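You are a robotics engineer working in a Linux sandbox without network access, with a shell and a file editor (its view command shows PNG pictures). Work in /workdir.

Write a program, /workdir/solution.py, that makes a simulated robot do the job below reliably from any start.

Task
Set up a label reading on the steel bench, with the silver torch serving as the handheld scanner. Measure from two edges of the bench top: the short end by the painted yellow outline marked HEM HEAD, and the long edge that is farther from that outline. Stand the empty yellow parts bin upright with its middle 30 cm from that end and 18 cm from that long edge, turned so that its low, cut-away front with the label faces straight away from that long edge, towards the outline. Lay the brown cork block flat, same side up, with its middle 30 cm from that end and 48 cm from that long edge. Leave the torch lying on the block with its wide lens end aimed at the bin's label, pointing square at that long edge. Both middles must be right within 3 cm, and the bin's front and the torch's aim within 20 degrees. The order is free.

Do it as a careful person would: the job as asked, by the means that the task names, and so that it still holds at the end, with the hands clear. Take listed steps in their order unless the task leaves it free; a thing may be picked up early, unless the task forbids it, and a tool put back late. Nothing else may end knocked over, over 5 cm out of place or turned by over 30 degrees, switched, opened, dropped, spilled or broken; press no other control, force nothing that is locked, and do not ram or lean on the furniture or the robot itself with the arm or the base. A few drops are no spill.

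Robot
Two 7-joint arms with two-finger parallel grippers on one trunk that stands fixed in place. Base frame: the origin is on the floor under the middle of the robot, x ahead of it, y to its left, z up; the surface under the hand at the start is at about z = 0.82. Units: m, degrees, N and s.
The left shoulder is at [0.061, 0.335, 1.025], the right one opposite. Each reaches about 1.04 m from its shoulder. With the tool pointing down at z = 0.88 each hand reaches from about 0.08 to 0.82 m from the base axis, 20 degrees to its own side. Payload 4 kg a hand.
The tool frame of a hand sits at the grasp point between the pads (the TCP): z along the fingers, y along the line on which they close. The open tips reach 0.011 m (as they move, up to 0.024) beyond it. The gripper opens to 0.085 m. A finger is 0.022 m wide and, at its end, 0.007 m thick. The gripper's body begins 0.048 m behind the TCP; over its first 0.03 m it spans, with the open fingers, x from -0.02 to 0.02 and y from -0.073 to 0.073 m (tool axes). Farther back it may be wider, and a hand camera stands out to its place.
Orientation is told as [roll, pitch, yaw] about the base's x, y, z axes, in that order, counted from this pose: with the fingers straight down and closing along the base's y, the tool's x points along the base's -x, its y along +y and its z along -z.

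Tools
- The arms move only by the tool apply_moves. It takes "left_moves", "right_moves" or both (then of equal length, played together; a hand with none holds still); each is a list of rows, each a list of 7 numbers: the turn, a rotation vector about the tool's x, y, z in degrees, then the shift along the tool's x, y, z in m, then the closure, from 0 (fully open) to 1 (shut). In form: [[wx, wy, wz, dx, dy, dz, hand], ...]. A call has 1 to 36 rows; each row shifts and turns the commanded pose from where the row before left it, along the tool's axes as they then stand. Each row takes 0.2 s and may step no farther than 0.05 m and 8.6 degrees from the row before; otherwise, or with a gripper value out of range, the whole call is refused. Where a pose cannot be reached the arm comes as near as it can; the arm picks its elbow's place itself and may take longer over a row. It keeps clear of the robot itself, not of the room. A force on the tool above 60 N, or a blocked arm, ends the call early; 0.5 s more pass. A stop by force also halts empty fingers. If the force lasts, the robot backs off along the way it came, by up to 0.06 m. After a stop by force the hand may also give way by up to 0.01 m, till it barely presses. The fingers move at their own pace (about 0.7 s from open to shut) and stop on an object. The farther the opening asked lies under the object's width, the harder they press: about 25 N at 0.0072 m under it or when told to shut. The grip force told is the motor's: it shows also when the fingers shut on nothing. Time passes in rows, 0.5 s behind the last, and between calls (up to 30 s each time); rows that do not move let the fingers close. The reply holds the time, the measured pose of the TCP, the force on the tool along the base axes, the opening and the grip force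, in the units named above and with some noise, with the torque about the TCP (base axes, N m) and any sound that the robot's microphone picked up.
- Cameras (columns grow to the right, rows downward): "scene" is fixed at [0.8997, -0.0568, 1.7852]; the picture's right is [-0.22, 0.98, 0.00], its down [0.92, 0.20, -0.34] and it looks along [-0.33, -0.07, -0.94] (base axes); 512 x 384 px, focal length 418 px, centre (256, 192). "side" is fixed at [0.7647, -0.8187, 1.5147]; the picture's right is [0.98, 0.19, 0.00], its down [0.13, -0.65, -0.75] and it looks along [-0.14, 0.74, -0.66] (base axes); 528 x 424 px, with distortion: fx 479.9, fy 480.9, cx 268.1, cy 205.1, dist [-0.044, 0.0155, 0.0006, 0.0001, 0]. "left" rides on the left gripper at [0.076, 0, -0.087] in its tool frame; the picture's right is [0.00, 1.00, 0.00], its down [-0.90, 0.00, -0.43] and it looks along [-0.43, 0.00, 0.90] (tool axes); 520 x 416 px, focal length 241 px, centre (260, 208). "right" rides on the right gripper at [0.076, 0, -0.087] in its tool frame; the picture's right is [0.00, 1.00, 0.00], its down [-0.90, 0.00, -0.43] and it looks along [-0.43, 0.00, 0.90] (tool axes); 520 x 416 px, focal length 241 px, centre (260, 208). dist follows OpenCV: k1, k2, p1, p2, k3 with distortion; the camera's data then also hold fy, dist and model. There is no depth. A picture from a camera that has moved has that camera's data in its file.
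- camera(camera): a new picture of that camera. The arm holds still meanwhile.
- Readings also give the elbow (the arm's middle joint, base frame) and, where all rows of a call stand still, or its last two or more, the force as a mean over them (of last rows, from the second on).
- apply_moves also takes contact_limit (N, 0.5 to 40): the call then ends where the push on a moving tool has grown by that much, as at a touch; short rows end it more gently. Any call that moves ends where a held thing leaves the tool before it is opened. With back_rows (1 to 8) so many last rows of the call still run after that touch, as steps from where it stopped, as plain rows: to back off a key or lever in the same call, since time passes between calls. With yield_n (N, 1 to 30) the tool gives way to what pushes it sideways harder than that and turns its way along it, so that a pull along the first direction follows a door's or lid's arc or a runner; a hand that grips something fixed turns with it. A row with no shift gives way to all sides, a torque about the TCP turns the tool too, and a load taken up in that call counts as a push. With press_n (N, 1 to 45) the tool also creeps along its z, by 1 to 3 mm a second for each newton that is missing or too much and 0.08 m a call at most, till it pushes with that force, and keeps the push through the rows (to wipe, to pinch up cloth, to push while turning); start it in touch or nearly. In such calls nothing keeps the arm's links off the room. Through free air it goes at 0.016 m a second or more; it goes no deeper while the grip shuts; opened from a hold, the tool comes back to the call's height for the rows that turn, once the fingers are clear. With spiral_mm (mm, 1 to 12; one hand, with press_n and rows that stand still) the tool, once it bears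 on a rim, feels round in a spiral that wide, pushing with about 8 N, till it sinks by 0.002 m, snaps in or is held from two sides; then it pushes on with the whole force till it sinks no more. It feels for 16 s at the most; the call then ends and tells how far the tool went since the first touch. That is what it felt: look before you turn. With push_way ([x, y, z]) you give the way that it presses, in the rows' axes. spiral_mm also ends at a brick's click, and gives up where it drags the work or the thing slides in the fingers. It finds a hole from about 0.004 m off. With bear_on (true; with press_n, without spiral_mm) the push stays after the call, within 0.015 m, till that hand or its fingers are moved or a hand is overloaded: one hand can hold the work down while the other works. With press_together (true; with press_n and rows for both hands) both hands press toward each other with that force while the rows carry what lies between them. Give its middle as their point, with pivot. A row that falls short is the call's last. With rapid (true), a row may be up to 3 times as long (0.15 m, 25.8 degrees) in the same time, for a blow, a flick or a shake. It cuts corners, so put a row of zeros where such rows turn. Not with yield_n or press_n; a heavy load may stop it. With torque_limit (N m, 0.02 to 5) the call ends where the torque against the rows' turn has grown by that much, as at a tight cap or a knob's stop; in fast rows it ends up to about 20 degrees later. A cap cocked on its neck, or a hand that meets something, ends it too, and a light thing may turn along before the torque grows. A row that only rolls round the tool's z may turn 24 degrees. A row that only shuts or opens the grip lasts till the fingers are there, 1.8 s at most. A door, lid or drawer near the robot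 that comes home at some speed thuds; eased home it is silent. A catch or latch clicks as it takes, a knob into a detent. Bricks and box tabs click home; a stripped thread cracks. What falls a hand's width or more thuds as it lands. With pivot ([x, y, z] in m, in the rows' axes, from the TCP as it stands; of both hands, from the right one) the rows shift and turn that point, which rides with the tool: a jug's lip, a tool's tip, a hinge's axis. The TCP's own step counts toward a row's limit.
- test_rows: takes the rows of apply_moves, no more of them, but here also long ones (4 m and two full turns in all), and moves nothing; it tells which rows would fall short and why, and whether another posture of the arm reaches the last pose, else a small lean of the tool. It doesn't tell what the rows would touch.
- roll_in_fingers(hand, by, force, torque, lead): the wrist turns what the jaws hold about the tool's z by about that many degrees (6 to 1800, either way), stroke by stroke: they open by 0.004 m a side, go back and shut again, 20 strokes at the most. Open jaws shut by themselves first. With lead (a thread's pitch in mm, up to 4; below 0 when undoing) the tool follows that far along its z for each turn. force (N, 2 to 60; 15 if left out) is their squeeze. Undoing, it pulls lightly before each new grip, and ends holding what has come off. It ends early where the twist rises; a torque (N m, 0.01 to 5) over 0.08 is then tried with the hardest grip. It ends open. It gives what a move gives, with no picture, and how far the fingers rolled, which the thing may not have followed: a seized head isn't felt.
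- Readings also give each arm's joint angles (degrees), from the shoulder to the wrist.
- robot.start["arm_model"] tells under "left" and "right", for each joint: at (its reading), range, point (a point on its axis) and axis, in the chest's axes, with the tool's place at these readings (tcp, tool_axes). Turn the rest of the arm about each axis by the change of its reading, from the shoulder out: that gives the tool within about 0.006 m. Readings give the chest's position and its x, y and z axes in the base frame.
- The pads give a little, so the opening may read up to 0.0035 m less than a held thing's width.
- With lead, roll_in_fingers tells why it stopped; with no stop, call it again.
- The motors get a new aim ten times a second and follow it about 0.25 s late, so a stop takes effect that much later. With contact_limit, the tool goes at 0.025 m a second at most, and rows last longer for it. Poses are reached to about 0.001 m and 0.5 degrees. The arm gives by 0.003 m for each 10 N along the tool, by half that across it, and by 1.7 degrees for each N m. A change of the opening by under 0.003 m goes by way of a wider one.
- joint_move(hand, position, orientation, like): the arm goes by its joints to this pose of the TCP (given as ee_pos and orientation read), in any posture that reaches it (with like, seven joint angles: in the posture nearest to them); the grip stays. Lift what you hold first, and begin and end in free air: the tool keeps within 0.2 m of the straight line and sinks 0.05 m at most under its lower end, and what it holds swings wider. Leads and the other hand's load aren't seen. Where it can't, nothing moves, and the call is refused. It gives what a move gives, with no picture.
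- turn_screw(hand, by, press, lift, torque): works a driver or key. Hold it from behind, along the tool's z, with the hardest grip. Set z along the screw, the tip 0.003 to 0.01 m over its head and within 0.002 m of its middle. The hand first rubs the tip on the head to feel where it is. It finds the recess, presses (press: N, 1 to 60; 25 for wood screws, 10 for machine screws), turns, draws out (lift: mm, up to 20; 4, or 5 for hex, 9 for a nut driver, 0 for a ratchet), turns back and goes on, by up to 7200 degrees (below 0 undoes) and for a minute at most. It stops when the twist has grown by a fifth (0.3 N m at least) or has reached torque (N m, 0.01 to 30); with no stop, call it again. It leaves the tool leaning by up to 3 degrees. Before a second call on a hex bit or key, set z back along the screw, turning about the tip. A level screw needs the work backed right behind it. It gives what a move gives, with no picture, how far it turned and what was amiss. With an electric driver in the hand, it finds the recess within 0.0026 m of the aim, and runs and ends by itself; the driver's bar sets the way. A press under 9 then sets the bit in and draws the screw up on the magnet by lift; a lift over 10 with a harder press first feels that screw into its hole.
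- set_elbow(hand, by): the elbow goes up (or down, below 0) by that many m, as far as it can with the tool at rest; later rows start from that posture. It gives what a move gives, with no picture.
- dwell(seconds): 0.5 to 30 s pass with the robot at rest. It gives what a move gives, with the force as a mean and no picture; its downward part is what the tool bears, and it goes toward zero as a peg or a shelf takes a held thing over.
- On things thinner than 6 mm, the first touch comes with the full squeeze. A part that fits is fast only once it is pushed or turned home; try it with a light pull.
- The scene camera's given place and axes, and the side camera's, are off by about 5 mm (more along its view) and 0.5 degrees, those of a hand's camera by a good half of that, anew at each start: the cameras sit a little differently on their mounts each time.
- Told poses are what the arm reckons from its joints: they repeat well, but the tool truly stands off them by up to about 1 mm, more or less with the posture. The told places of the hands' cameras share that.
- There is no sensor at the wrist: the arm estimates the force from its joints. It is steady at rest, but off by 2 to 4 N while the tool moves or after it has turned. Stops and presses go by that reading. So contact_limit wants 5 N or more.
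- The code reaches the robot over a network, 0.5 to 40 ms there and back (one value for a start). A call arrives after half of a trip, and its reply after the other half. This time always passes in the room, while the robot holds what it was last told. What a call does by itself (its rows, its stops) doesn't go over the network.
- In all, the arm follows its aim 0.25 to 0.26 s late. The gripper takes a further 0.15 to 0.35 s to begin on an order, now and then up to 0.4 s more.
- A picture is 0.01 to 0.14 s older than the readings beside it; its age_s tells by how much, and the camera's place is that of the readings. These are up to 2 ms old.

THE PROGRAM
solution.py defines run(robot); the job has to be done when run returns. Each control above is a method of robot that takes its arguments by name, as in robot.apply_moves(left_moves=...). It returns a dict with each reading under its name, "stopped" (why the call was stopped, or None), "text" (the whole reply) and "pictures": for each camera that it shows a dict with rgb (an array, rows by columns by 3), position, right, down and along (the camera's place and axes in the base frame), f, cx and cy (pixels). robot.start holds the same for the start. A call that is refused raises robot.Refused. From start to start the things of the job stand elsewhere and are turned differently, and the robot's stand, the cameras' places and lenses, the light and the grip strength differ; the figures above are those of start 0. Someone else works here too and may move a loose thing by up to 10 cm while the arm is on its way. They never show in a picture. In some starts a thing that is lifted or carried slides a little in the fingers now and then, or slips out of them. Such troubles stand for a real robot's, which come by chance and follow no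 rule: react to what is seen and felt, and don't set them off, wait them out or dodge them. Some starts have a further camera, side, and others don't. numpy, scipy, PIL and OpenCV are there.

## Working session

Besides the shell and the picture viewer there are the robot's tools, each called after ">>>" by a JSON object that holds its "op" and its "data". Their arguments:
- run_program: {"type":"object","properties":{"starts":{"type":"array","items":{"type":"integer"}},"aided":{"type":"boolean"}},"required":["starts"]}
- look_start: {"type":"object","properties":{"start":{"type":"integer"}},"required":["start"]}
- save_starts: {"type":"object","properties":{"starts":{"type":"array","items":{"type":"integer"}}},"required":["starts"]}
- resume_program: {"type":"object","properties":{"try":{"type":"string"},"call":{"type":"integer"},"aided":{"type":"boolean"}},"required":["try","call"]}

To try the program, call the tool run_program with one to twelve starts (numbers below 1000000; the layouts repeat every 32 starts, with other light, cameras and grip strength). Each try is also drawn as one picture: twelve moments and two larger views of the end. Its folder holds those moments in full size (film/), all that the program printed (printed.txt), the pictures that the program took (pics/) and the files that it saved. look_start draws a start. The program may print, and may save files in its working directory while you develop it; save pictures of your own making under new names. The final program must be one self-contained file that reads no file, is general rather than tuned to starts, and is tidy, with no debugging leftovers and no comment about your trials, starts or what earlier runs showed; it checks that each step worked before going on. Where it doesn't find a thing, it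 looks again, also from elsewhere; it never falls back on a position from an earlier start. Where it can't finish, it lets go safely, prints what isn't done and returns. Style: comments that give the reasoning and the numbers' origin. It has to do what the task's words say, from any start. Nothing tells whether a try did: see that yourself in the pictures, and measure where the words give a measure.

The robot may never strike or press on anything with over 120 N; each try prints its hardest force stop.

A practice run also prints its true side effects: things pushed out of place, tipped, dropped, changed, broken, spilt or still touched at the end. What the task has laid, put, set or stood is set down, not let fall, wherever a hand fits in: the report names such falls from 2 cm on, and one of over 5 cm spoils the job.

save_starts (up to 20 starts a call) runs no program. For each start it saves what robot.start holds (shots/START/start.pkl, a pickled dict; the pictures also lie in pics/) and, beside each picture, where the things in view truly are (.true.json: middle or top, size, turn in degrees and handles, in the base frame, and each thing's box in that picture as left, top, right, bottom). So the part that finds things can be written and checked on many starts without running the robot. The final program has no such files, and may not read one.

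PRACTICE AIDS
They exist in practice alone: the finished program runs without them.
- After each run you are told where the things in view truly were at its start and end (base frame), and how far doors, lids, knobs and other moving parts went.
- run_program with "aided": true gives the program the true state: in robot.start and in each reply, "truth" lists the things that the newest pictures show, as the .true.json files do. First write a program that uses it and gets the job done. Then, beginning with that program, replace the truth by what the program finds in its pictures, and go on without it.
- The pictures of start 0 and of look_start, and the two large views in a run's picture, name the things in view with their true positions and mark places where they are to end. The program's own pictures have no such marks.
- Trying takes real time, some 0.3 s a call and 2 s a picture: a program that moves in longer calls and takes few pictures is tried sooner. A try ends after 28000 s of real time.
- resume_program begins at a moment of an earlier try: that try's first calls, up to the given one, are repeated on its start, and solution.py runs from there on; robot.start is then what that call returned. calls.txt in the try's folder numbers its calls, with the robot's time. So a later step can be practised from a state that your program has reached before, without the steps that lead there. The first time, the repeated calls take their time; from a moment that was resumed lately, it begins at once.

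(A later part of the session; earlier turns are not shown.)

```bash
cd /workdir/dev; ls; wc -l p*.py; cat build.sh; cat p0_head.py p1_shapes.py
```

```text
a.txt
b.txt
bad_move.pkl
bad_move0.pkl
bad_near.pkl
bad_near0.pkl
bad_near1.pkl
bins.png
build.sh
col.py
common.py
e.py
edit.py
fb.py
fz.py
hand.png
head.py
kin.py
lg.py
p0_head.py
p1_shapes.py
p2_see.py
p3_plan.py
p4_act.py
p9_dev.py
probe.py
scene0.png
scene16.png
scene24.png
scene8.png
see.py
sh.py
t.png
t1.py
t2.py
t3.py
t_cl.py
t_dims.py
t_m.py
t_plan.py
t_see.py
torches.png
u.png
   76 p0_head.py
   96 p1_shapes.py
  381 p2_see.py
  436 p3_plan.py
  328 p4_act.py
   53 p9_dev.py
   21 probe.py
 1391 total
cd /workdir/dev; cat p0_head.py p1_shapes.py p2_see.py p3_plan.py p4_act.py > see.py
if [ "$1" = final ]; then cp see.py ../solution.py; else cat see.py p9_dev.py > ../solution.py; fi
"""Set up a label reading: stand the parts bin, lay the cork block, lay the torch on the block.

The program works in rounds. It looks at the bench, picks the first thing that is not where the
task wants it, moves that thing, and looks again, until all three are seen in place. A thing that
somebody moves, or that slips from the fingers, is thereby found anew and taken again.

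Poses of things are 4 x 4 matrices in the base frame. Lengths are in m and angles in radians.
"""
import functools
import itertools
from dataclasses import dataclass, replace

import cv2
import numpy as np
from scipy import ndimage
from scipy.spatial.transform import Rotation

DEG = np.pi / 180
SIDES = ('left', 'right')
BENCH_Z = 0.82              # height of the bench top, from the robot's description

# The task's measures.
FROM_END = 0.30
BIN_FROM_EDGE = 0.18
BLOCK_FROM_EDGE = 0.48


class GiveUp(Exception):
    """The job cannot be finished; the message tells why."""


class Setback(Exception):
    """A step did not work out; the program looks again and plans anew."""


# ------------------------------------------------------------------------------------------------
# Geometry
# ------------------------------------------------------------------------------------------------

def wrap(angle):
    return (angle + np.pi) % (2 * np.pi) - np.pi


def frame(x=0.0, y=0.0, z=0.0, yaw=0.0, pitch=0.0):
    """The pose at (x, y, z) that is turned by pitch about y, then by yaw about z."""
    cy, sy, cp, sp = np.cos(yaw), np.sin(yaw), np.cos(pitch), np.sin(pitch)
    return np.array([[cy * cp, -sy, cy * sp, x], [sy * cp, cy, sy * sp, y],
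                     [-sp, 0, cp, z], [0, 0, 0, 1]])


def heading(pose):
    return np.arctan2(pose[1, 0], pose[0, 0])


def apply(pose, points):
    return points @ pose[:3, :3].T + pose[:3, 3]


def apart(a, b):
    """How far two poses are from each other, seen from above."""
    return np.hypot(*(a[:2, 3] - b[:2, 3]))


def box(xs, ys, zs):
    return np.array(list(itertools.product(xs, ys, zs)), float)


def skin(corners, spacing=0.012):
    """Points all over a solid whose eight corners are given in the order of box()."""
    counts = [max(2, int(np.linalg.norm(corners[k] - corners[0]) / spacing) + 2) for k in (4, 2, 1)]
    shares = box(*[np.linspace(0, 1, n) for n in counts])
    shares = shares[((shares == 0) | (shares == 1)).any(axis=1)]
    unit = box((0, 1), (0, 1), (0, 1))
    return np.prod(1 - np.abs(shares[:, None] - unit), axis=2) @ corners


# ------------------------------------------------------------------------------------------------
# Shapes of the things and of the hand, measured on close pictures
# ------------------------------------------------------------------------------------------------

@dataclass(eq=False)
class Thing:
    """Its frame is under its middle, with x along its length, towards its front or lens."""
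    name: str
    size: tuple             # length, width, height
    parts: list             # convex pieces that together make its outline
    surface: str            # the View attribute that marks its pixels
    symmetry: float         # the turn after which it looks the same again
    thickness: float        # between the pads, where it is gripped


def bin_parts():
    """Floor, back, the front that is cut down to 0.065, the sides and the two front posts."""
    x, y, top = 0.116, 0.0735, 0.124
    parts = [box((-x, x), (-y, y), (0,)), box((-x,), (-y, y), (0, top)),
             box((x,), (-y, y), (0, 0.065))]
    for side in (-1, 1):
        parts += [box((-x, x), (side * y,), (0, top)),
                  box((x,), (side * y, side * (y - 0.012)), (0, top))]
    return parts


# Along the torch as it lies: x, height of its axis, radius. Tail, neck, back of the head, lens.
TORCH_RINGS = ((-0.083, 0.0145, 0.0145), (0.018, 0.020, 0.0145),
               (0.045, 0.021, 0.021), (0.083, 0.023, 0.0215))


def torch_parts():
    turn = np.arange(12) * 30 * DEG
    rings = [np.column_stack([np.full(12, x), r * np.cos(turn), z + r * np.sin(turn)])
             for x, z, r in TORCH_RINGS]
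    return [np.vstack(pair) for pair in zip(rings, rings[1:])]


BIN = Thing('bin', (0.235, 0.15, 0.125), bin_parts(), 'yellow', 2 * np.pi, 0.003)
BLOCK = Thing('block', (0.11, 0.062, 0.03), [box((-0.055, 0.055), (-0.031, 0.031), (0, 0.03))],
              'cork', np.pi, 0.062)
TORCH = Thing('torch', (0.167, 0.044, 0.044), torch_parts(), 'metal', 2 * np.pi, 0.029)
THINGS = (BIN, BLOCK, TORCH)
BIN_LABEL = box((0.1175,), (-0.052, 0.052), (0.032, 0.058))


def turned(thing, a, b):
    """The angle between two poses of a thing, not counting a turn that leaves it the same."""
    angle = (heading(a) - heading(b)) % thing.symmetry
    return min(angle, thing.symmetry - angle)


def on_block(pose):
    return pose[2, 3] > BENCH_Z + BLOCK.size[2] / 2


FULL_GAP = 0.0853           # what the open gripper reads
WRIST_TO_TCP = 0.31         # from the arm model


def tip_reach(gap):
    """How far the fingertips stand beyond the TCP: 0.024 shut, 0.011 open, on 0.057 m links."""
    return 0.0245 - 0.057 + np.sqrt(0.057 ** 2 - (gap / 2 - 0.0057) ** 2)


def finger_parts(gap):
    """Pad, knuckle, inner link and outer link of both fingers, in the tool frame."""
    half, tip = gap / 2, tip_reach(gap)
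    inner = box((-0.019, 0.019), (0.008, 0.028), (-0.08, tip - 0.042))
    inner[1::2, 1] = (half, half + 0.016) * 2
    outer = box((-0.009, 0.009), (0.03, 0.072), (-0.07, tip - 0.042))
    outer[1::2, 1] = (half + 0.016, half + 0.033) * 2
    finger = [box((-0.011, 0.011), (half, half + 0.013), (tip - 0.038, tip)),
              box((-0.014, 0.014), (half, half + 0.032), (tip - 0.05, tip - 0.039)), inner, outer]
    return finger + [part * (1, -1, 1) for part in finger]


PALM = box((-0.02, 0.02), (-0.038, 0.038), (-0.095, -0.047))
HAND_BACK = [box((-0.02, 0.02), (-0.072, 0.072), (-0.095, -0.07)),      # cranks of the fingers
             box((-0.056, 0.038), (-0.038, 0.038), (-0.13, -0.078)),    # body and cable box
             box((0.038, 0.10), (-0.025, 0.025), (-0.125, -0.078)),     # camera
             box((-0.04, 0.085), (-0.047, 0.047), (-0.165, -0.13)),     # the wrist's collar
             box((-0.042, 0.042), (-0.042, 0.042), (-0.35, -0.165))]    # wrist


def tool_pose(readings, side):
    pose = frame(*readings[side + '_ee_pos'])
    turn = Rotation.from_euler('xyz', readings[side + '_orientation'], degrees=True)
    pose[:3, :3] = turn.as_matrix() @ np.diag([-1.0, 1, -1])
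    return pose


def shoulder(side):
    return np.array([0.06, 0.33 if side == 'left' else -0.33, 1.025])
```

```bash
cd /workdir/dev; cat p2_see.py
```

```text
# ------------------------------------------------------------------------------------------------
# Seeing
# ------------------------------------------------------------------------------------------------

# Matches (see Witness): a thing in full view gives 0.75 to 0.95, other metal up to about 0.65.
PLAIN = 0.72                # the thing, beyond doubt
FOUND = 0.55                # enough to measure it where it is expected
GLIMPSED = 0.4              # enough to bear out a known pose from afar, or when it is half hidden


def disc(radius):
    size = 2 * max(1, int(round(radius))) + 1
    return cv2.getStructuringElement(cv2.MORPH_ELLIPSE, (size, size))


def morph(mask, operation, radius):
    return cv2.morphologyEx(mask.astype(np.uint8), operation, disc(radius)) > 0


def plane(xs, ys, z):
    return box(xs, ys, (z,)).reshape(len(xs), len(ys), 3)


def fill_hull(mask, pixels, value=1):
    corners = cv2.convexHull((np.clip(pixels, -5000, 5000) * 16).astype(np.int32))
    cv2.fillConvexPoly(mask, corners, value, shift=4)


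class View:
    """One picture: its camera, and what kind of surface each pixel shows."""

    def __init__(self, name, picture, readings):
        self.name = name
        self.position = np.array(picture['position'], float)
        self.axes = np.array([picture['right'], picture['down'], picture['along']], float)
        self.focal = np.array([picture['f'], picture.get('fy', picture['f'])])
        self.centre = np.array([picture['cx'], picture['cy']]) - 0.5
        self.radial = picture['dist'][:2] if 'dist' in picture else None
        self.shape = picture['rgb'].shape[:2]
        self.on_hand = name in SIDES
        self.clear = ~self._robot_mask(readings)
        self._classify(np.asarray(picture['rgb'], np.float32))

    def project(self, points):
        local = (points - self.position) @ self.axes.T
        flat = local[..., :2] / np.maximum(local[..., 2:], 1e-3)
        if self.radial is not None:
            square = np.minimum((flat ** 2).sum(axis=-1, keepdims=True), 1.0)
            flat = flat * (1 + self.radial[0] * square + self.radial[1] * square ** 2)
        return flat * self.focal + self.centre

    def sample(self, image, grid):
        """The image's values at a 2-D array of points in space; 0 outside the picture."""
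        pixels = np.clip(self.project(grid), -10, 2000).astype(np.float32)
        return cv2.remap(image.astype(np.float32), pixels[..., 0], pixels[..., 1], cv2.INTER_LINEAR)

    def error(self, point):
        """Fixed cameras are off by 5 mm and 0.5 degrees, hand cameras by a good half of that."""
        distance = np.linalg.norm(point - self.position)
        return np.hypot(0.005, 0.5 * DEG * distance) * (0.6 if self.on_hand else 1.0)

    def scale(self, point):
        """Pixels for each metre at that point."""
        return self.focal[0] / max(0.08, (point - self.position) @ self.axes[2])

    def doubt(self, point):
        """How far a place on the bench may be misjudged: that error and 2 px, seen aslant."""
        ray = self.position - point
        return (self.error(point) + 2 / self.scale(point)) * np.linalg.norm(ray) / ray[2]

    def _robot_mask(self, readings):
        mask = np.zeros(self.shape, np.uint8)
        ball = box(*[(-1, 0, 1)] * 3)
        ball *= 0.06 / np.maximum(1, np.linalg.norm(ball, axis=1, keepdims=True))   # arm's radius
        for side in SIDES:
            tool = tool_pose(readings, side)
            parts = finger_parts(readings[side + '_finger_gap']) + [PALM]
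            parts = [apply(tool, part) for part in parts + (HAND_BACK if side != self.name else [])]
            joints = [shoulder(side) - (0, 0, 0.28), shoulder(side), readings[side + '_elbow'],
                      apply(tool, np.array([0, 0, -WRIST_TO_TCP]))]
            for start, end in zip(joints, joints[1:]):
                knots = np.linspace(start, end, 5)
                parts += [np.vstack([a + ball, b + ball]) for a, b in zip(knots, knots[1:])]
            for part in parts:
                if ((part - self.position) @ self.axes[2]).min() > 0.01:
                    fill_hull(mask, self.project(part))
        return morph(mask, cv2.MORPH_DILATE, 5)

    def _bench_pixels(self, tones):
        """Pixels that mostly show bare bench, and the pixels for each metre there."""
        rows, columns = np.indices(self.shape)
        rays = np.dstack([(columns - self.centre[0]) / self.focal[0],
                          (rows - self.centre[1]) / self.focal[1], np.ones(self.shape)]) @ self.axes
        depth = (BENCH_Z - self.position[2]) / np.minimum(rays[..., 2], -1e-3)
        spots = self.position + rays * depth[..., None]
        # Most of what lies ahead of the robot, and is neither dark nor vivid, is the bench.
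        plain = self.clear & (tones[..., 1] < 0.25) & (tones[..., 2] > np.log(50))
        bench = plain & (np.abs(spots[..., 0] - 0.65) < 0.35) & (np.abs(spots[..., 1] + 0.2) < 0.42)
        if bench.sum() < 3000:      # nothing to judge the colours by: the picture tells nothing
            self.clear[:] = False
            bench = ~self.clear
        return bench, self.focal[0] / np.median(depth[bench])

    def _classify(self, rgb):
        """Sort pixels by log(R/G), log(G/B) and log(G), each counted from the bench's own.

        That takes out the camera's colour cast and exposure. The two ratios are then about
        (0.11, 0.10) for the floor, (0.23, 0.39) for cork, (0.17, 0.87) for the yellow of bin and
        paint, and (0.46, 0.40) for orange tool handles; the limits lie between these.
        """
        logs = np.log(cv2.GaussianBlur(rgb, (0, 0), 0.8) + 4)
        tones = np.dstack([logs[..., 0] - logs[..., 1], logs[..., 1] - logs[..., 2], logs[..., 1]])
        bench, scale = self._bench_pixels(tones)
        red, yellow, light = cv2.split(tones - np.median(tones[bench], axis=0))

        self.yellow = (yellow > 0.42) & (red < 0.4 * yellow) & (red > 0)
        self.cork = (yellow > 0.22) & (red > 0.42 * yellow) & (red < 0.9 * yellow)
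        smooth_red = cv2.GaussianBlur(red, (0, 0), 1.0)
        self.floor = (smooth_red > 0.055) & (yellow < 0.22)
        grey = (np.abs(smooth_red) < 0.055) & (np.abs(yellow) < 0.12)
        # Sheen and the lens's dark corners shade the bench, so brightness is counted locally.
        weight = (grey & (light > -0.6) & self.clear).astype(np.float32)
        light = light - cv2.blur(light * weight, (91, 91)) / (cv2.blur(weight, (91, 91)) + 0.01)
        self.dark = light < -0.55
        self.steel = grey & ~self.dark

        # The torch is as grey as the bench, but full of sharp glints, which soft shadows lack.
        # Its pixels lie among fine detail, near a glint, and away from what is coloured or black.
        detail = np.abs(light - cv2.GaussianBlur(light, (0, 0), 1.5))
        sharp = detail > max(0.025, 6 * np.median(detail[bench]))       # well over the grain
        self.bare = grey & (light > -0.25) & ~sharp
        coloured = morph(self.yellow | self.cork | (red > 0.25), cv2.MORPH_OPEN, 0.003 * scale)
        black = morph(self.dark, cv2.MORPH_OPEN, 0.008 * scale)         # wider than its switch
        other = morph(coloured | black, cv2.MORPH_DILATE, 3) | ~self.clear
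        busy = morph(sharp & ~other & ~self.dark, cv2.MORPH_CLOSE, 0.013 * scale)
        glints = morph(busy & ~other & (light > 0.18), cv2.MORPH_OPEN, 1)
        near_glint = ndimage.distance_transform_edt(~glints) < 0.04 * scale
        # Where it lies on the block, it is simply what fills the gap between two strips of cork.
        bridged = morph(morph(self.cork, cv2.MORPH_OPEN, 1), cv2.MORPH_CLOSE, 0.03 * scale)
        self.metal = near_glint & (morph(busy, cv2.MORPH_ERODE, 1) & ~other
                                   | bridged & ~self.cork & ~self.yellow)

    def outline(self, thing, pose):
        mask = np.zeros(self.shape, np.uint8)
        for part in thing.parts:
            fill_hull(mask, self.project(apply(pose, part)))
        return mask > 0


class Witness:
    """What one picture says for or against poses of one thing near a guess."""

    def __init__(self, view, thing, guess, others):
        self.view, self.thing = view, thing
        self.points = np.vstack(thing.parts)
        self.cuts = np.cumsum([len(part) for part in thing.parts])[:-1]
        reach = thing.size[0] / 2 + 0.07
        room = guess[:3, 3] + box((-reach, reach), (-reach, reach), (0, thing.size[2]))
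        pixels = view.project(room)
        self.low, high = [np.clip(limit, 0, view.shape[::-1]).astype(int)
                          for limit in (pixels.min(axis=0), pixels.max(axis=0))]
        self.votes = votes(view, thing, others)[self.low[1]:high[1], self.low[0]:high[0]].copy()
        self.scale = view.scale(guess[:3, 3])
        self.trust = view.doubt(guess[:3, 3]) ** -2

    def draw(self, pose):
        mask = np.zeros(self.votes.shape, np.uint8)
        for pixels in np.split(self.view.project(apply(pose, self.points)) - self.low, self.cuts):
            fill_hull(mask, pixels)
        if self.thing is BIN and (self.view.position - pose[:3, 3]) @ pose[:3, 0] > BIN_LABEL[0, 0]:
            fill_hull(mask, self.view.project(apply(pose, BIN_LABEL)) - self.low, 0)
        return mask

    def score(self, pose):
        """The area inside the outline that looks like the thing, less the area that does not."""
        mask = self.draw(pose)
        return cv2.mean(self.votes, mask)[0] * cv2.countNonZero(mask) * self.trust / self.scale ** 2

    def match(self, pose):
        """How well the outline is filled and its surround empty (1 at best); the share in view."""
        mask = self.draw(pose)
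        away = cv2.distanceTransform(1 - mask, cv2.DIST_L2, 3) / self.scale
        known = self.votes != 0
        inside, around = known & (mask > 0), known & (away > 0.006) & (away < 0.02)
        if inside.sum() < 30 or around.sum() < 30:
            return 0.0, 0.0
        share = inside.sum() / self.scale ** 2 / (self.thing.size[0] * self.thing.size[1])
        if self.thing is BLOCK:
            share *= 2          # the torch may cover the other half
        return (self.votes[inside] > 0).mean() - (self.votes[around] > 0).mean(), min(1.0, share)


def votes(view, thing, others):
    """For each pixel: 1 if it looks like the thing, -1 if not, 0 if the thing may be hidden."""
    own = getattr(view, thing.surface)
    hidden = ~view.clear
    if BIN in others:
        hidden |= view.outline(BIN, others[BIN]) & ~own
    if thing is BLOCK:
        hidden |= morph(view.metal, cv2.MORPH_DILATE, 4) & ~own
    return np.where(own, 1, -1).astype(np.float32) * ~hidden


def climb(score, steps, rounds):
    """The offsets, starting from none, with the highest score; the steps halve in each round."""
    moves = np.vstack([np.diag(steps), -np.diag(steps)])
    best = np.zeros(len(steps))
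    top = score(best)
    for _ in range(rounds):
        for _ in range(8):
            before = top
            for move in moves:
                value = score(best + move)
                if value > top:
                    best, top = best + move, value
            if top == before:
                break
        moves = moves / 2
    return best, top


@dataclass
class Sighting:
    pose: np.ndarray
    score: float
    match: float

    def merit(self):
        return self.score * self.match


def testify(views, thing, guess, others):
    witnesses = [Witness(view, thing, guess, others) for view in views]
    return [witness for witness in witnesses if np.count_nonzero(witness.votes) > 100]


def judge(witnesses, pose):
    if not witnesses:
        return Sighting(pose, 0.0, 0.0)
    matches, shares = np.array([witness.match(pose) for witness in witnesses]).T
    weights = shares * [witness.trust for witness in witnesses]
    # A glimpse of a part counts for less than a full view.
    match = matches @ weights / max(weights.sum(), 1.0) * min(1.0, np.sqrt(shares.sum()))
    return Sighting(pose, max(0.0, sum(witness.score(pose) for witness in witnesses)), match)


def fit(views, thing, guess, others, either_way=True):
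    """Slide and turn a resting thing from a guess, or from its reverse, to match the pictures."""
    witnesses = testify(views, thing, guess, others)

    def refine(start, step, rounds):
        def pose(offset):
            return start @ frame(offset[0], offset[1], yaw=offset[2])
        offset, top = climb(lambda offset: sum(w.score(pose(offset)) for w in witnesses),
                            (step, step, 2 * step / thing.size[0]), rounds)
        return pose(offset), top

    rough, _ = refine(guess, 0.008, 2)
    turns = (0, np.pi) if either_way and thing.symmetry > np.pi else (0,)
    ways = [refine(rough @ frame(yaw=turn), 0.004, 3) for turn in turns]
    return judge(witnesses, max(ways, key=lambda way: way[1])[0])


def fit_resting(views, thing, guess, others):
    """Fit a thing on the bench or, if it is the torch and its barrel is over the block, on that."""
    def at(height):
        return fit(views, thing, frame(*guess[:2, 3], BENCH_Z + height, heading(guess)), others)

    def over_block(sighting):
        barrel = apply(np.linalg.inv(others[BLOCK]) @ sighting.pose, box((-0.05, -0.025, 0), [0], [0]))
        return (np.abs(barrel[:, :2]) < np.array(BLOCK.size[:2]) / 2).all(axis=1).any()

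    low = at(0)
    if thing is TORCH and BLOCK in others and apart(guess, others[BLOCK]) < 0.1:
        high = at(BLOCK.size[2])
        if over_block(high) and (over_block(low) or high.merit() > low.merit()):
            return high
    return low


def fit_held(views, thing, guess, spot):
    """Fit a gripped thing: between the pads it can only slide, and swing about the grip's spot."""
    witnesses = testify(views, thing, guess, {})

    def pose(offset):
        swing = frame(*spot, pitch=offset[2]) @ frame(*np.negative(spot))
        return guess @ frame(offset[0], 0, offset[1]) @ swing

    offset, _ = climb(lambda offset: sum(w.score(pose(offset)) for w in witnesses),
                      (0.004, 0.004, 4 * DEG), 3)
    return judge(witnesses, pose(offset))


def search(views, thing, bench, others, spot=None):
    """Look for a thing all over the bench within reach, or within 0.2 m of a spot.

    The pictures are laid into one map from above, the thing's footprint is tried at each place
    and turn, and the best few places are fitted properly.
    """
    cell = 0.005
    grid = plane(np.arange(0.15, 1.05, cell), np.arange(-0.7, 0.7, cell), BENCH_Z + 0.02)
    total = sum(view.sample(votes(view, thing, others), grid) for view in views)
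    total /= np.maximum(1.5, sum(view.sample(view.clear, grid) for view in views))
    half = np.array(thing.size[:2]) / 2 * (1, 0.75 if thing is TORCH else 1)    # its mean width
    span = np.arange(-int(np.hypot(*half + 0.025) / cell), int(np.hypot(*half + 0.025) / cell) + 1)
    offsets = plane(span * cell, span * cell, 0)
    turns = np.arange(0, 180, 10) * DEG
    scores = []
    for turn in turns:
        beyond = (np.abs(apply(frame(yaw=-turn), offsets)[..., :2]) - half).max(axis=2)
        inside, around = beyond <= 0, (beyond > 0.005) & (beyond < 0.025)
        scores.append(cv2.filter2D(total, -1, inside / inside.sum() - around / around.sum() / 2))
    scores = np.array(scores)
    peaks = np.where(bench.margin(grid) > 0.015, scores.max(axis=0), -9)
    if spot is not None:
        peaks[np.linalg.norm(grid - spot, axis=2) > 0.2] = -9
    best, highest = None, peaks.max()
    for _ in range(3):
        at = np.unravel_index(peaks.argmax(), peaks.shape)
        if best and peaks[at] < 0.5 * highest:
            break
        guess = frame(*grid[at][:2], BENCH_Z, turns[scores[:, at[0], at[1]].argmax()])
        sighting = fit_resting(views, thing, guess, others)
        if not best or sighting.merit() > best.merit():
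            best = sighting
        peaks[np.linalg.norm(grid - grid[at], axis=2) < 0.08] = -9
    return best


class Bench:
    """The corner of the bench top from which the task measures.

    The robot stands at the long edge that is away from the painted outline, with the outline's
    short end to its left. In the corner's frame the top is where x > 0 and y < 0.
    """

    def __init__(self, views):
        """Find the square corner that takes in the most steel and the least floor."""
        rough = max((self._best_corner(views, turn * DEG, 0.01) for turn in range(-24, 25, 3)),
                    key=lambda found: found[0])[1]
        turns = heading(rough) + np.arange(-2, 2.1, 0.5) * DEG
        self.corner = max((self._best_corner(views, turn, 0.003) for turn in turns),
                          key=lambda found: found[0])[1]

    @staticmethod
    def _best_corner(views, turn, cell):
        middle = frame(0.45, 0.0, BENCH_Z, turn)
        span = np.arange(-0.6, 0.6, cell)
        local = plane(span, span, 0)
        grid = apply(middle, local)
        total = sum(view.sample((1.0 * view.steel - view.floor - view.dark) * view.clear, grid)
                    / view.doubt(middle[:3, 3]) for view in views)
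        total *= np.linalg.norm(local, axis=2) < 0.6        # the same ground for every turn
        sums = total[::-1].cumsum(axis=0)[::-1].cumsum(axis=1)
        i, j = np.unravel_index(sums.argmax(), sums.shape)
        return sums[i, j], middle @ frame(span[i] - cell / 2, span[j] + cell / 2)

    def confirmed(self, views):
        """Steel gives way to floor across both edges, and the painted outline lies as it should."""
        def share(surface, from_edge, from_end):
            grid = apply(self.corner, plane(np.arange(*from_edge, 0.005),
                                            -np.arange(*from_end, 0.005), 0))
            seen = sum(view.sample(view.clear, grid).sum() for view in views)
            return sum(view.sample(getattr(view, surface) & view.clear, grid).sum()
                       for view in views) / max(seen, 1.0)

        inside, outside, along = (0.01, 0.035), (-0.035, -0.01), (0.02, 0.45)
        return (share('steel', inside, along) - share('steel', outside, along) > 0.3
                and share('steel', along, inside) - share('steel', along, outside) > 0.3
                and share('yellow', (0.42, 0.8), (0, 0.65)) > 0.015)

    def place(self, from_edge, from_end, yaw=0.0):
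        """A pose on the top; with yaw 0 it faces straight away from the long edge."""
        return self.corner @ frame(from_edge, -from_end, yaw=yaw)

    def margin(self, points):
        """How far the points lie inside the two edges."""
        local = apply(np.linalg.inv(self.corner), points)
        return np.minimum(local[..., 0], -local[..., 1])
```

```bash
cd /workdir/dev; cat p3_plan.py
```

```text
# ------------------------------------------------------------------------------------------------
# Planning
#
# A stance is a hand pose (x, y, z, yaw, lean) with the fingers closing along a level line. Yaw is
# the way the hand's camera side faces; with lean the fingers point that way too, which carries
# them beyond the reach of an upright hand. All three things are gripped across their length, so
# the hand may lean along that length and still meet them squarely.
# ------------------------------------------------------------------------------------------------

UPPER_ARM, FOREARM = 0.421, 0.314       # from the arm model
LONGEST_REACH = 0.72                    # shoulder to wrist, with the elbow still bent by 23 degrees
LEANS = np.array([0, 10, -10, 18, -18, 25, 31, 37]) * DEG
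TRAVEL_Z = BENCH_Z + 0.20               # an empty hand passes well over the bin here
CARRY_HEIGHTS = (0.02, 0.045, 0.065, 0.10, 0.15)    # tried from the lowest: the shorter any fall
EASY_GRIP = 3.2                         # a cost (see Grip) that leaves reach and room to spare
# The torch lies back from the block's middle, so that its head bears on the cork.
TORCH_SETBACK = 0.012


def stance_pose(stance):
    return frame(*stance[:4], pitch=-stance[4]) @ np.diag([1.0, -1, -1, 1])


def raised(stance, by):
    return stance + (0, 0, by, 0, 0)


def backed(stance, rise):
    """The stance drawn back along the fingers until it is that much higher."""
    return stance - np.append(stance_pose(stance)[:3, 2], (0, 0)) * rise / np.cos(stance[4])


def hovering(stance):
    """Above the stance, at travel height and far enough for the camera to see a whole thing."""
    return backed(stance, max(0.14, TRAVEL_Z - stance[2]))


def arm_angles(side, stance):
    """With the elbow up: shoulder-to-wrist length, bend of joint 6, twist of joint 7, bearing."""
    pose = stance_pose(stance)
    wrist = pose[:3, 3] - WRIST_TO_TCP * pose[:3, 2] - shoulder(side)
    length, bearing = np.linalg.norm(wrist), np.arctan2(wrist[1], wrist[0])
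    cosine = (length ** 2 + FOREARM ** 2 - UPPER_ARM ** 2) / (2 * length * FOREARM)
    slope = np.arcsin(wrist[2] / length) - np.arccos(np.clip(cosine, -1, 1))
    forearm = frame(yaw=bearing, pitch=-slope)[:3, 0] @ pose[:3, :3]
    return length, np.arccos(forearm[2]), np.arctan2(forearm[1], forearm[0]), bearing


def reaches(side, stance):
    """The joints end at 117 (bend) and 175 degrees (twist); a straight wrist is singular."""
    length, bend, twist, _ = arm_angles(side, stance)
    return 0.29 < length < LONGEST_REACH and 15 * DEG < bend < 110 * DEG and abs(twist) < 145 * DEG


def unwound(side, stance):
    """The stance with its yaw counted so that turning to it stays within joint 7's range."""
    _, _, twist, bearing = arm_angles(side, stance)
    return np.array([*stance[:3], bearing + twist + wrap(stance[3] - bearing - twist), stance[4]])


def between(start, end, shift=0.015, turn=8 * DEG):
    change = end - start
    steps = max(np.linalg.norm(change[:3]) / shift, np.linalg.norm(change[3:]) / turn)
    return np.linspace(start, end, int(steps) + 2)


@functools.cache
def hand_points(gap):
    return np.vstack([skin(part) for part in finger_parts(gap)]
                     + [skin(part, 0.025) for part in HAND_BACK + [PALM]])


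@functools.cache
def thing_points(thing):
    if thing is TORCH:
        return np.vstack([np.vstack(np.linspace(*np.split(part, 2), 8)) for part in thing.parts])
    length, width, height = thing.size
    return skin(box((-length / 2, length / 2), (-width / 2, width / 2), (0, height)), 0.015)


MAP_CELL = 0.004
MAP = plane(np.arange(0.1, 1.15, MAP_CELL), np.arange(-0.85, 0.65, MAP_CELL), BENCH_Z)


def footprint(thing, pose):
    mask = np.zeros(MAP.shape[:2], np.uint8)
    for part in thing.parts:
        fill_hull(mask, (apply(pose, part) - MAP[0, 0])[:, 1::-1] / MAP_CELL)
    return mask > 0


def map_clutter(views, bench, poses):
    """Heights, on the map, of everything on the bench that is not a thing of the job.

    What lies steadily is hardly taller than it is wide. Of that room, whatever a camera sees
    bare bench through is cut away.
    """
    ground = np.zeros(MAP.shape[:2], bool)
    bare = []
    for view in views:
        middle = bench.place(0.3, 0.5)[:3, 3]
        slack = view.error(middle) * view.scale(middle)
        known = view.clear.copy()
        for thing, pose in poses.items():
            known &= ~morph(view.outline(thing, pose), cv2.MORPH_DILATE, 2 * slack)
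        flat = (view.steel | view.yellow | view.floor) & ~view.dark
        foreign = morph(~flat & known, cv2.MORPH_OPEN, 2)       # drops the fringes of paint
        foreign = morph(foreign | view.metal & known, cv2.MORPH_CLOSE, 0.02 * view.scale(middle))
        ground |= view.sample(foreign, MAP + (0, 0, 0.015)) > 0.5
        paint = morph(view.yellow, cv2.MORPH_DILATE, 4)
        bare.append(known & morph((view.bare | paint) & ~foreign, cv2.MORPH_ERODE, slack))

    def seen_through(level):
        return np.any([view.sample(mask, MAP + (0, 0, level)) > 0.5
                       for view, mask in zip(views, bare)], axis=0)

    ground &= ~seen_through(0.015) & (bench.margin(MAP) > 0.015)
    ground = morph(ndimage.binary_fill_holes(ground), cv2.MORPH_OPEN, 1)
    labels, count = ndimage.label(ground)
    radii = ndimage.maximum(ndimage.distance_transform_edt(ground), labels, np.arange(count + 1))
    limit = 2 * MAP_CELL * radii[labels]
    heights = 0.03 * ground     # all counts as high as a tool's handle at the least
    for level in np.arange(0.035, 0.17, 0.015):
        ground &= (limit > level) & ~seen_through(level)
        heights[ground] = level + 0.01
    return heights


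class Obstacles:
    """Tells how far points are, sideways, from anything that stands up to their height."""
    LAYER = 0.005
    HEADROOM = 0.006

    def __init__(self, clutter, things_and_poses):
        self.heights = clutter.copy()
        for thing, pose in things_and_poses:
            top = pose[2, 3] - BENCH_Z + thing.size[2]
            self.heights = np.maximum(self.heights, top * footprint(thing, pose))
        self.distances = np.array([
            cv2.distanceTransform((self.heights <= level + 1e-4).astype(np.uint8), cv2.DIST_L2, 5)
            for level in np.arange(0, 0.2, self.LAYER)]) * MAP_CELL

    def room(self, points):
        cells = np.column_stack([(points[:, 2] - BENCH_Z - self.HEADROOM) // self.LAYER,
                                 np.round((points - MAP[0, 0])[:, :2] / MAP_CELL)])
        cells = np.clip(cells, 0, np.array(self.distances.shape) - 1).astype(int)
        return min(0.1, self.distances[tuple(cells.T)].min())

    def room_for_thing(self, thing, pose):
        return self.room(apply(pose, thing_points(thing)))

    def room_for_hand(self, stance, gap):
        """The least room on the hand's way down to the stance."""
        return min(self.room(apply(stance_pose(backed(stance, rise)), hand_points(gap)))
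                   for rise in (0, 0.02, 0.05, 0.09, 0.13))


@dataclass(frozen=True)
class Grip:
    """A way to hold a thing."""
    thing: Thing
    side: str
    spot: tuple             # the point of the thing that comes between the pads
    tips: float             # height of the fingers' lowest corner over the thing's underside
    turn: float             # 0 with the camera towards the thing's front, else pi
    lean: float
    gap: float              # the opening with which the hand comes and goes

    def stance(self, pose):
        depth = self.spot[2] - self.tips - 0.011 * abs(np.sin(self.lean))   # half a finger's width
        stance = np.array([*apply(pose, np.array(self.spot)), heading(pose) + self.turn, self.lean])
        rise = tip_reach(self.thing.thickness) * np.cos(self.lean) - depth
        return unwound(self.side, backed(stance, rise))

    def cost(self, pose, obstacles):
        """How awkward the grip is with the thing at that pose; infinite if it cannot be had."""
        stance = self.stance(pose)
        if not all(reaches(self.side, s) for s in (raised(stance, 0.03), stance, hovering(stance))):
            return np.inf
        room = obstacles.room_for_hand(stance, self.gap) if obstacles else 0.1
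        if room < MAP_CELL:
            return np.inf
        length, _, twist, _ = arm_angles(self.side, stance)
        play = (self.gap - self.thing.thickness) / 2
        return (abs(self.lean) + 0.2 * twist ** 2 + 20 * max(0, length - 0.69)
                + 0.02 / min(room, 0.03) + 0.015 / play)


def all_grips(thing):
    """Grips about the middle of the length, so that the thing hangs level.

    The bin is pinched by a side wall with the whole pads, the torch just behind its switch. The
    narrower openings are for tight places.
    """
    spots, tips, gaps = {
        BIN: ([(0, 0.0725, 0.107), (0, -0.0725, 0.107)], 0.086, [0.05]),
        BLOCK: ([(0, 0, 0.018)], 0.005, [FULL_GAP, 0.076]),
        TORCH: ([(-0.021, 0, 0.018)], 0.0055, [0.06, 0.045])}[thing]
    return [Grip(thing, side, spot, tips, turn, lean, gap) for side, spot, turn, lean, gap
            in itertools.product(SIDES, spots, (0, np.pi), LEANS, gaps)]


def usable(grips, pose, obstacles):
    costs = {grip: grip.cost(pose, obstacles) for grip in grips}
    return {grip: cost for grip, cost in costs.items() if cost < np.inf}


@dataclass
class Step:
    """One move of a thing: carried along the route, or, with no grip, dragged along it."""
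    thing: Thing
    side: str
    gap: float
    start: np.ndarray       # the stance in which the hand meets the thing
    route: list
    target: np.ndarray
    grip: Grip = None


class Planner:
    def __init__(self, bench, clutter, poses, heights=CARRY_HEIGHTS):
        self.bench, self.clutter, self.poses, self.heights = bench, clutter, poses, heights

    def goal(self, thing):
        if thing is BIN:
            return self.bench.place(BIN_FROM_EDGE, FROM_END)
        # The block lies along the line of aim, as a bed for the torch.
        bed = self.bench.place(BLOCK_FROM_EDGE, FROM_END)
        if thing is BLOCK:
            return bed
        if BLOCK in self.poses and self.in_place(BLOCK):
            bed[:2, 3] = self.poses[BLOCK][:2, 3]
        return bed @ frame(TORCH_SETBACK, 0, BLOCK.size[2], np.pi)

    def in_place(self, thing):
        """Within under half of the task's 3 cm and 20 degrees; the rest is for measuring errors."""
        off = np.linalg.inv(self.goal(thing)) @ self.poses[thing]
        near = np.hypot(*off[:2, 3]) < 0.013 and abs(off[2, 3]) < 0.01
        return near and turned(thing, off, frame()) < (25 if thing is BLOCK else 10) * DEG

    def pending(self):
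        return [thing for thing in THINGS if not self.in_place(thing)]

    def without(self, *things):
        kept = {thing: pose for thing, pose in self.poses.items() if thing not in things}
        return Planner(self.bench, self.clutter, kept, self.heights)

    def after(self, thing, pose):
        return Planner(self.bench, self.clutter, {**self.poses, thing: pose}, self.heights)

    def obstacles(self, *but):
        return Obstacles(self.clutter, self.without(*but).poses.items())

    def next_step(self, begun=None):
        """The step that brings on the first thing that is not in place, or makes room for it.

        A step that is begun keeps its grip and target if it can. An extra step is preferred to
        carrying a thing high over another.
        """
        if begun and begun.grip:
            obstacles = self.obstacles(begun.thing)
            grips = usable([begun.grip], self.poses[begun.thing], obstacles)
            step = self.transfer(begun.thing, grips, begun.target, obstacles)
            if step and step.route[0][2] < begun.route[0][2] + 0.005:
                return step
        thing, *loose = self.pending()
        others = [other for other in THINGS if other is not thing]
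        for heights, movable in ((CARRY_HEIGHTS[:2], loose), (CARRY_HEIGHTS, loose),
                                 (CARRY_HEIGHTS, others)):
            planner = Planner(self.bench, self.clutter, self.poses, heights)
            step = planner.advance(thing) or planner.make_room(thing, movable[::-1])
            if step:
                return step
        raise Setback(f'there is no clear way to move the {thing.name}')

    def make_room(self, thing, movable):
        """Find which other things of the job keep this one from moving, and move one of them."""
        for count in (1, 2):
            wishes = [(blockers, self.without(*blockers).advance(thing))
                      for blockers in itertools.combinations(movable, count)]
            wishes = [(blocker, wish) for blockers, wish in wishes if wish for blocker in blockers]
            for blocker, wish in wishes:
                held = np.linalg.inv(stance_pose(wish.route[0])) @ self.poses[thing]
                swept = [(thing, stance_pose(stance) @ held)
                         for leg in zip(wish.route, wish.route[1:]) for stance in between(*leg)]
                onward = blocker is BLOCK and not self.in_place(BLOCK) and self.goal_free(BLOCK)
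                step = ((onward and self.direct(BLOCK)) or next(self.asides(blocker, swept), None)
                        or self.drag(blocker, thing) or self.drag(blocker, blocker))
                if step:
                    return step
            if wishes:
                break
        return None

    def advance(self, thing):
        """Straight to the goal; else to a spot for a better grip; else to any grip at all."""
        if not self.goal_free(thing):
            return None
        return self.direct(thing) or self.regrip(thing) or self.drag(thing, thing)

    def regrip(self, thing):
        for step in itertools.islice(self.asides(thing, []), 4):
            if self.after(thing, step.target).direct(thing):
                return step
        return None

    def goal_free(self, thing):
        return self.may_rest(thing, self.goal(thing), self.obstacles(thing), 0.015)

    def may_rest(self, thing, pose, obstacles, room):
        """There is room for it, and it would not keep the fingers from a thing that comes later."""
        if obstacles.room_for_thing(thing, frame(z=0.008) @ pose) < room:
            return False
        for other in THINGS[THINGS.index(thing) + 1:]:
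            if other in self.poses and apart(pose, self.poses[other]) < 0.3:
                placed, gone = self.after(thing, pose), self.without(thing)
                if not placed.grips_now(other) and gone.grips_now(other):
                    return False
        return True

    def stacked(self, thing):
        return thing is not BIN and TORCH in self.poses and on_block(self.poses[TORCH])

    def grips_now(self, thing):
        if thing is BLOCK and self.stacked(thing):
            return {}
        return usable(all_grips(thing), self.poses[thing], self.obstacles(thing))

    def direct(self, thing):
        return self.transfer(thing, self.grips_now(thing), self.goal(thing), self.obstacles(thing))

    def transfer(self, thing, grips, target, obstacles):
        """The best of the grips that also serves at the target and has a route there."""
        targets = [target @ frame(yaw=turn) for turn in np.arange(0, 2 * np.pi, thing.symmetry)]
        options = [(grips[grip] + cost, grip, pose) for pose in targets
                   for grip, cost in usable(grips, pose, obstacles).items()]
        options.sort(key=lambda option: option[0])
        for height, (_, grip, pose) in itertools.product(self.heights, options[:4]):
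            route = self.route(grip, pose, height, obstacles)
            if route:
                start = grip.stance(self.poses[thing])
                return Step(thing, grip.side, grip.gap, start, route, pose, grip)
        return None

    def route(self, grip, target, height, obstacles):
        """The shortest clear way at this height over the bench, with one bend at the most."""
        thing, origin = grip.thing, self.poses[grip.thing]
        lifts = [BENCH_Z + height - pose[2, 3] for pose in (origin, target)]
        if min(lifts) < 0.012:
            return None
        start, end = raised(grip.stance(origin), lifts[0]), raised(grip.stance(target), lifts[1])
        held = np.linalg.inv(stance_pose(grip.stance(origin))) @ origin
        points = np.vstack([hand_points(thing.thickness), apply(held, thing_points(thing))])
        ends = [(stance, obstacles.room(apply(stance_pose(stance), points)) - MAP_CELL)
                for stance in (start, end)]

        def free(stance):
            # 3 cm of room is kept, except close to an end that has less.
            need = min(0.03, *[room + 0.15 * np.linalg.norm(stance[:2] - at[:2]) for at, room in ends])
            pose = stance_pose(stance)
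            return (reaches(grip.side, stance) and self.bench.margin((pose @ held)[:3, 3]) > 0.03
                    and obstacles.room(apply(pose, points)) >= max(need, MAP_CELL))

        if not (free(start) and free(end)):
            return None
        bends = [(start + end) / 2]
        for x, y, share in box(*[np.arange(-0.24, 0.25, 0.06)] * 2, (0.5, 0, 1)):
            bends.append(bends[0] + (x, y, 0, (share - 0.5) * (end[3] - start[3]), 0))
        bends.sort(key=lambda bend: round(sum(np.hypot(*(bend - at)[:2]) for at, _ in ends), 3))
        for bend in bends:
            if all(free(stance) for at, _ in ends for stance in between(bend, at)):
                return [start, bend, end]
        return None

    def asides(self, thing, reserved):
        """Steps to free spots, the least detour first, from which one grip serves for the goal too."""
        obstacles, origin, goal = self.obstacles(thing), self.poses[thing], self.goal(thing)
        grips = self.grips_now(thing)
        # The spot must also be clear once the things before this one stand at their goals.
        earlier = [(other, self.goal(other)) for other in THINGS[:THINGS.index(thing)]]
        onward = usable(all_grips(thing), goal, Obstacles(self.clutter, earlier))
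        if not grips or not onward:
            return
        later = Obstacles(obstacles.heights, earlier)
        taken = Obstacles(later.heights, reserved)
        spots = [self.bench.place(*spot) for spot in box(
            np.arange(0.14, 0.5, 0.04), np.arange(0.14, 0.8, 0.04),
            np.arange(0, thing.symmetry - 0.1, 30 * DEG))]
        spots.sort(key=lambda spot: apart(spot, origin) + 0.6 * apart(spot, goal)
                   + 0.03 * turned(thing, spot, goal))
        good = (spot for spot in spots
                if (apart(spot, origin) > 0.025 or turned(thing, spot, origin) > 20 * DEG)
                and self.may_rest(thing, spot, taken, 0.045)
                and min(usable(onward, spot, later).values(), default=np.inf) < EASY_GRIP)
        for spot in itertools.islice(good, 12):
            step = self.transfer(thing, grips, spot, obstacles)
            if step:
                yield step

    def drag(self, thing, wanted):
        """Slide a low thing by the fingertips on its top, just till the wanted one can be gripped.

        That needs neither room beside it nor the reach to come down on it squarely. The torch is
        touched behind its switch and slid lengthwise only, or it would roll.
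        """
        if thing is BIN or self.stacked(thing) or self.grips_now(wanted):
            return None
        obstacles, origin = self.obstacles(thing), self.poses[thing]
        spot, gap, ways = {BLOCK: ((0, 0, 0.03), 0.03, 12), TORCH: ((-0.04, 0, 0.031), 0, 2)}[thing]
        spot = apply(origin, np.array(spot))
        hands = []
        for lean, turn, side in itertools.product(
                np.arange(15, 50, 6) * DEG, np.array([0, -30, 30]) * DEG,
                sorted(SIDES, key=lambda side: abs(spot[1] - shoulder(side)[1]))):
            yaw = np.arctan2(*(spot - shoulder(side))[1::-1]) + turn
            tips = apply(stance_pose([0, 0, 0, yaw, lean]), np.array([-0.011, 0, tip_reach(gap)]))
            hands.append((side, np.array([*spot - tips, yaw, lean])))
        # It may slide along what it already lies against, but not into anything.
        points = apply(origin, thing_points(thing) * (1 - 0.01 / np.array(thing.size)))
        for (need, ease), length, turn in itertools.product(
                ((0.025, EASY_GRIP), (MAP_CELL, np.inf)), np.arange(0.015, 0.26, 0.015),
                np.arange(ways) * 2 * np.pi / ways):
            way = frame(yaw=heading(origin) + turn)[:3, 0]
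            shifts = np.linspace(0, length + 0.01, 9)[:, None] * way    # some to spare, as it lags
            target = frame(*shifts[-1]) @ origin
            if (self.bench.margin(target[:3, 3]) < 0.08 or obstacles.room(points + shifts[-1]) < need
                    or not all(obstacles.room(points + shift) for shift in shifts[2:])):
                continue
            costs = self.after(thing, frame(*way * length) @ origin).grips_now(wanted).values()
            if min(costs, default=np.inf) < ease:
                for side, start in hands:
                    path = [start + (*shift, 0, 0) for shift in shifts]
                    if (all(reaches(side, stance) for stance in (*path, hovering(start)))
                            and all(obstacles.room_for_hand(stance, gap) for stance in path)):
                        return Step(thing, side, gap, start, [start, path[-1]], target)
        return None
```

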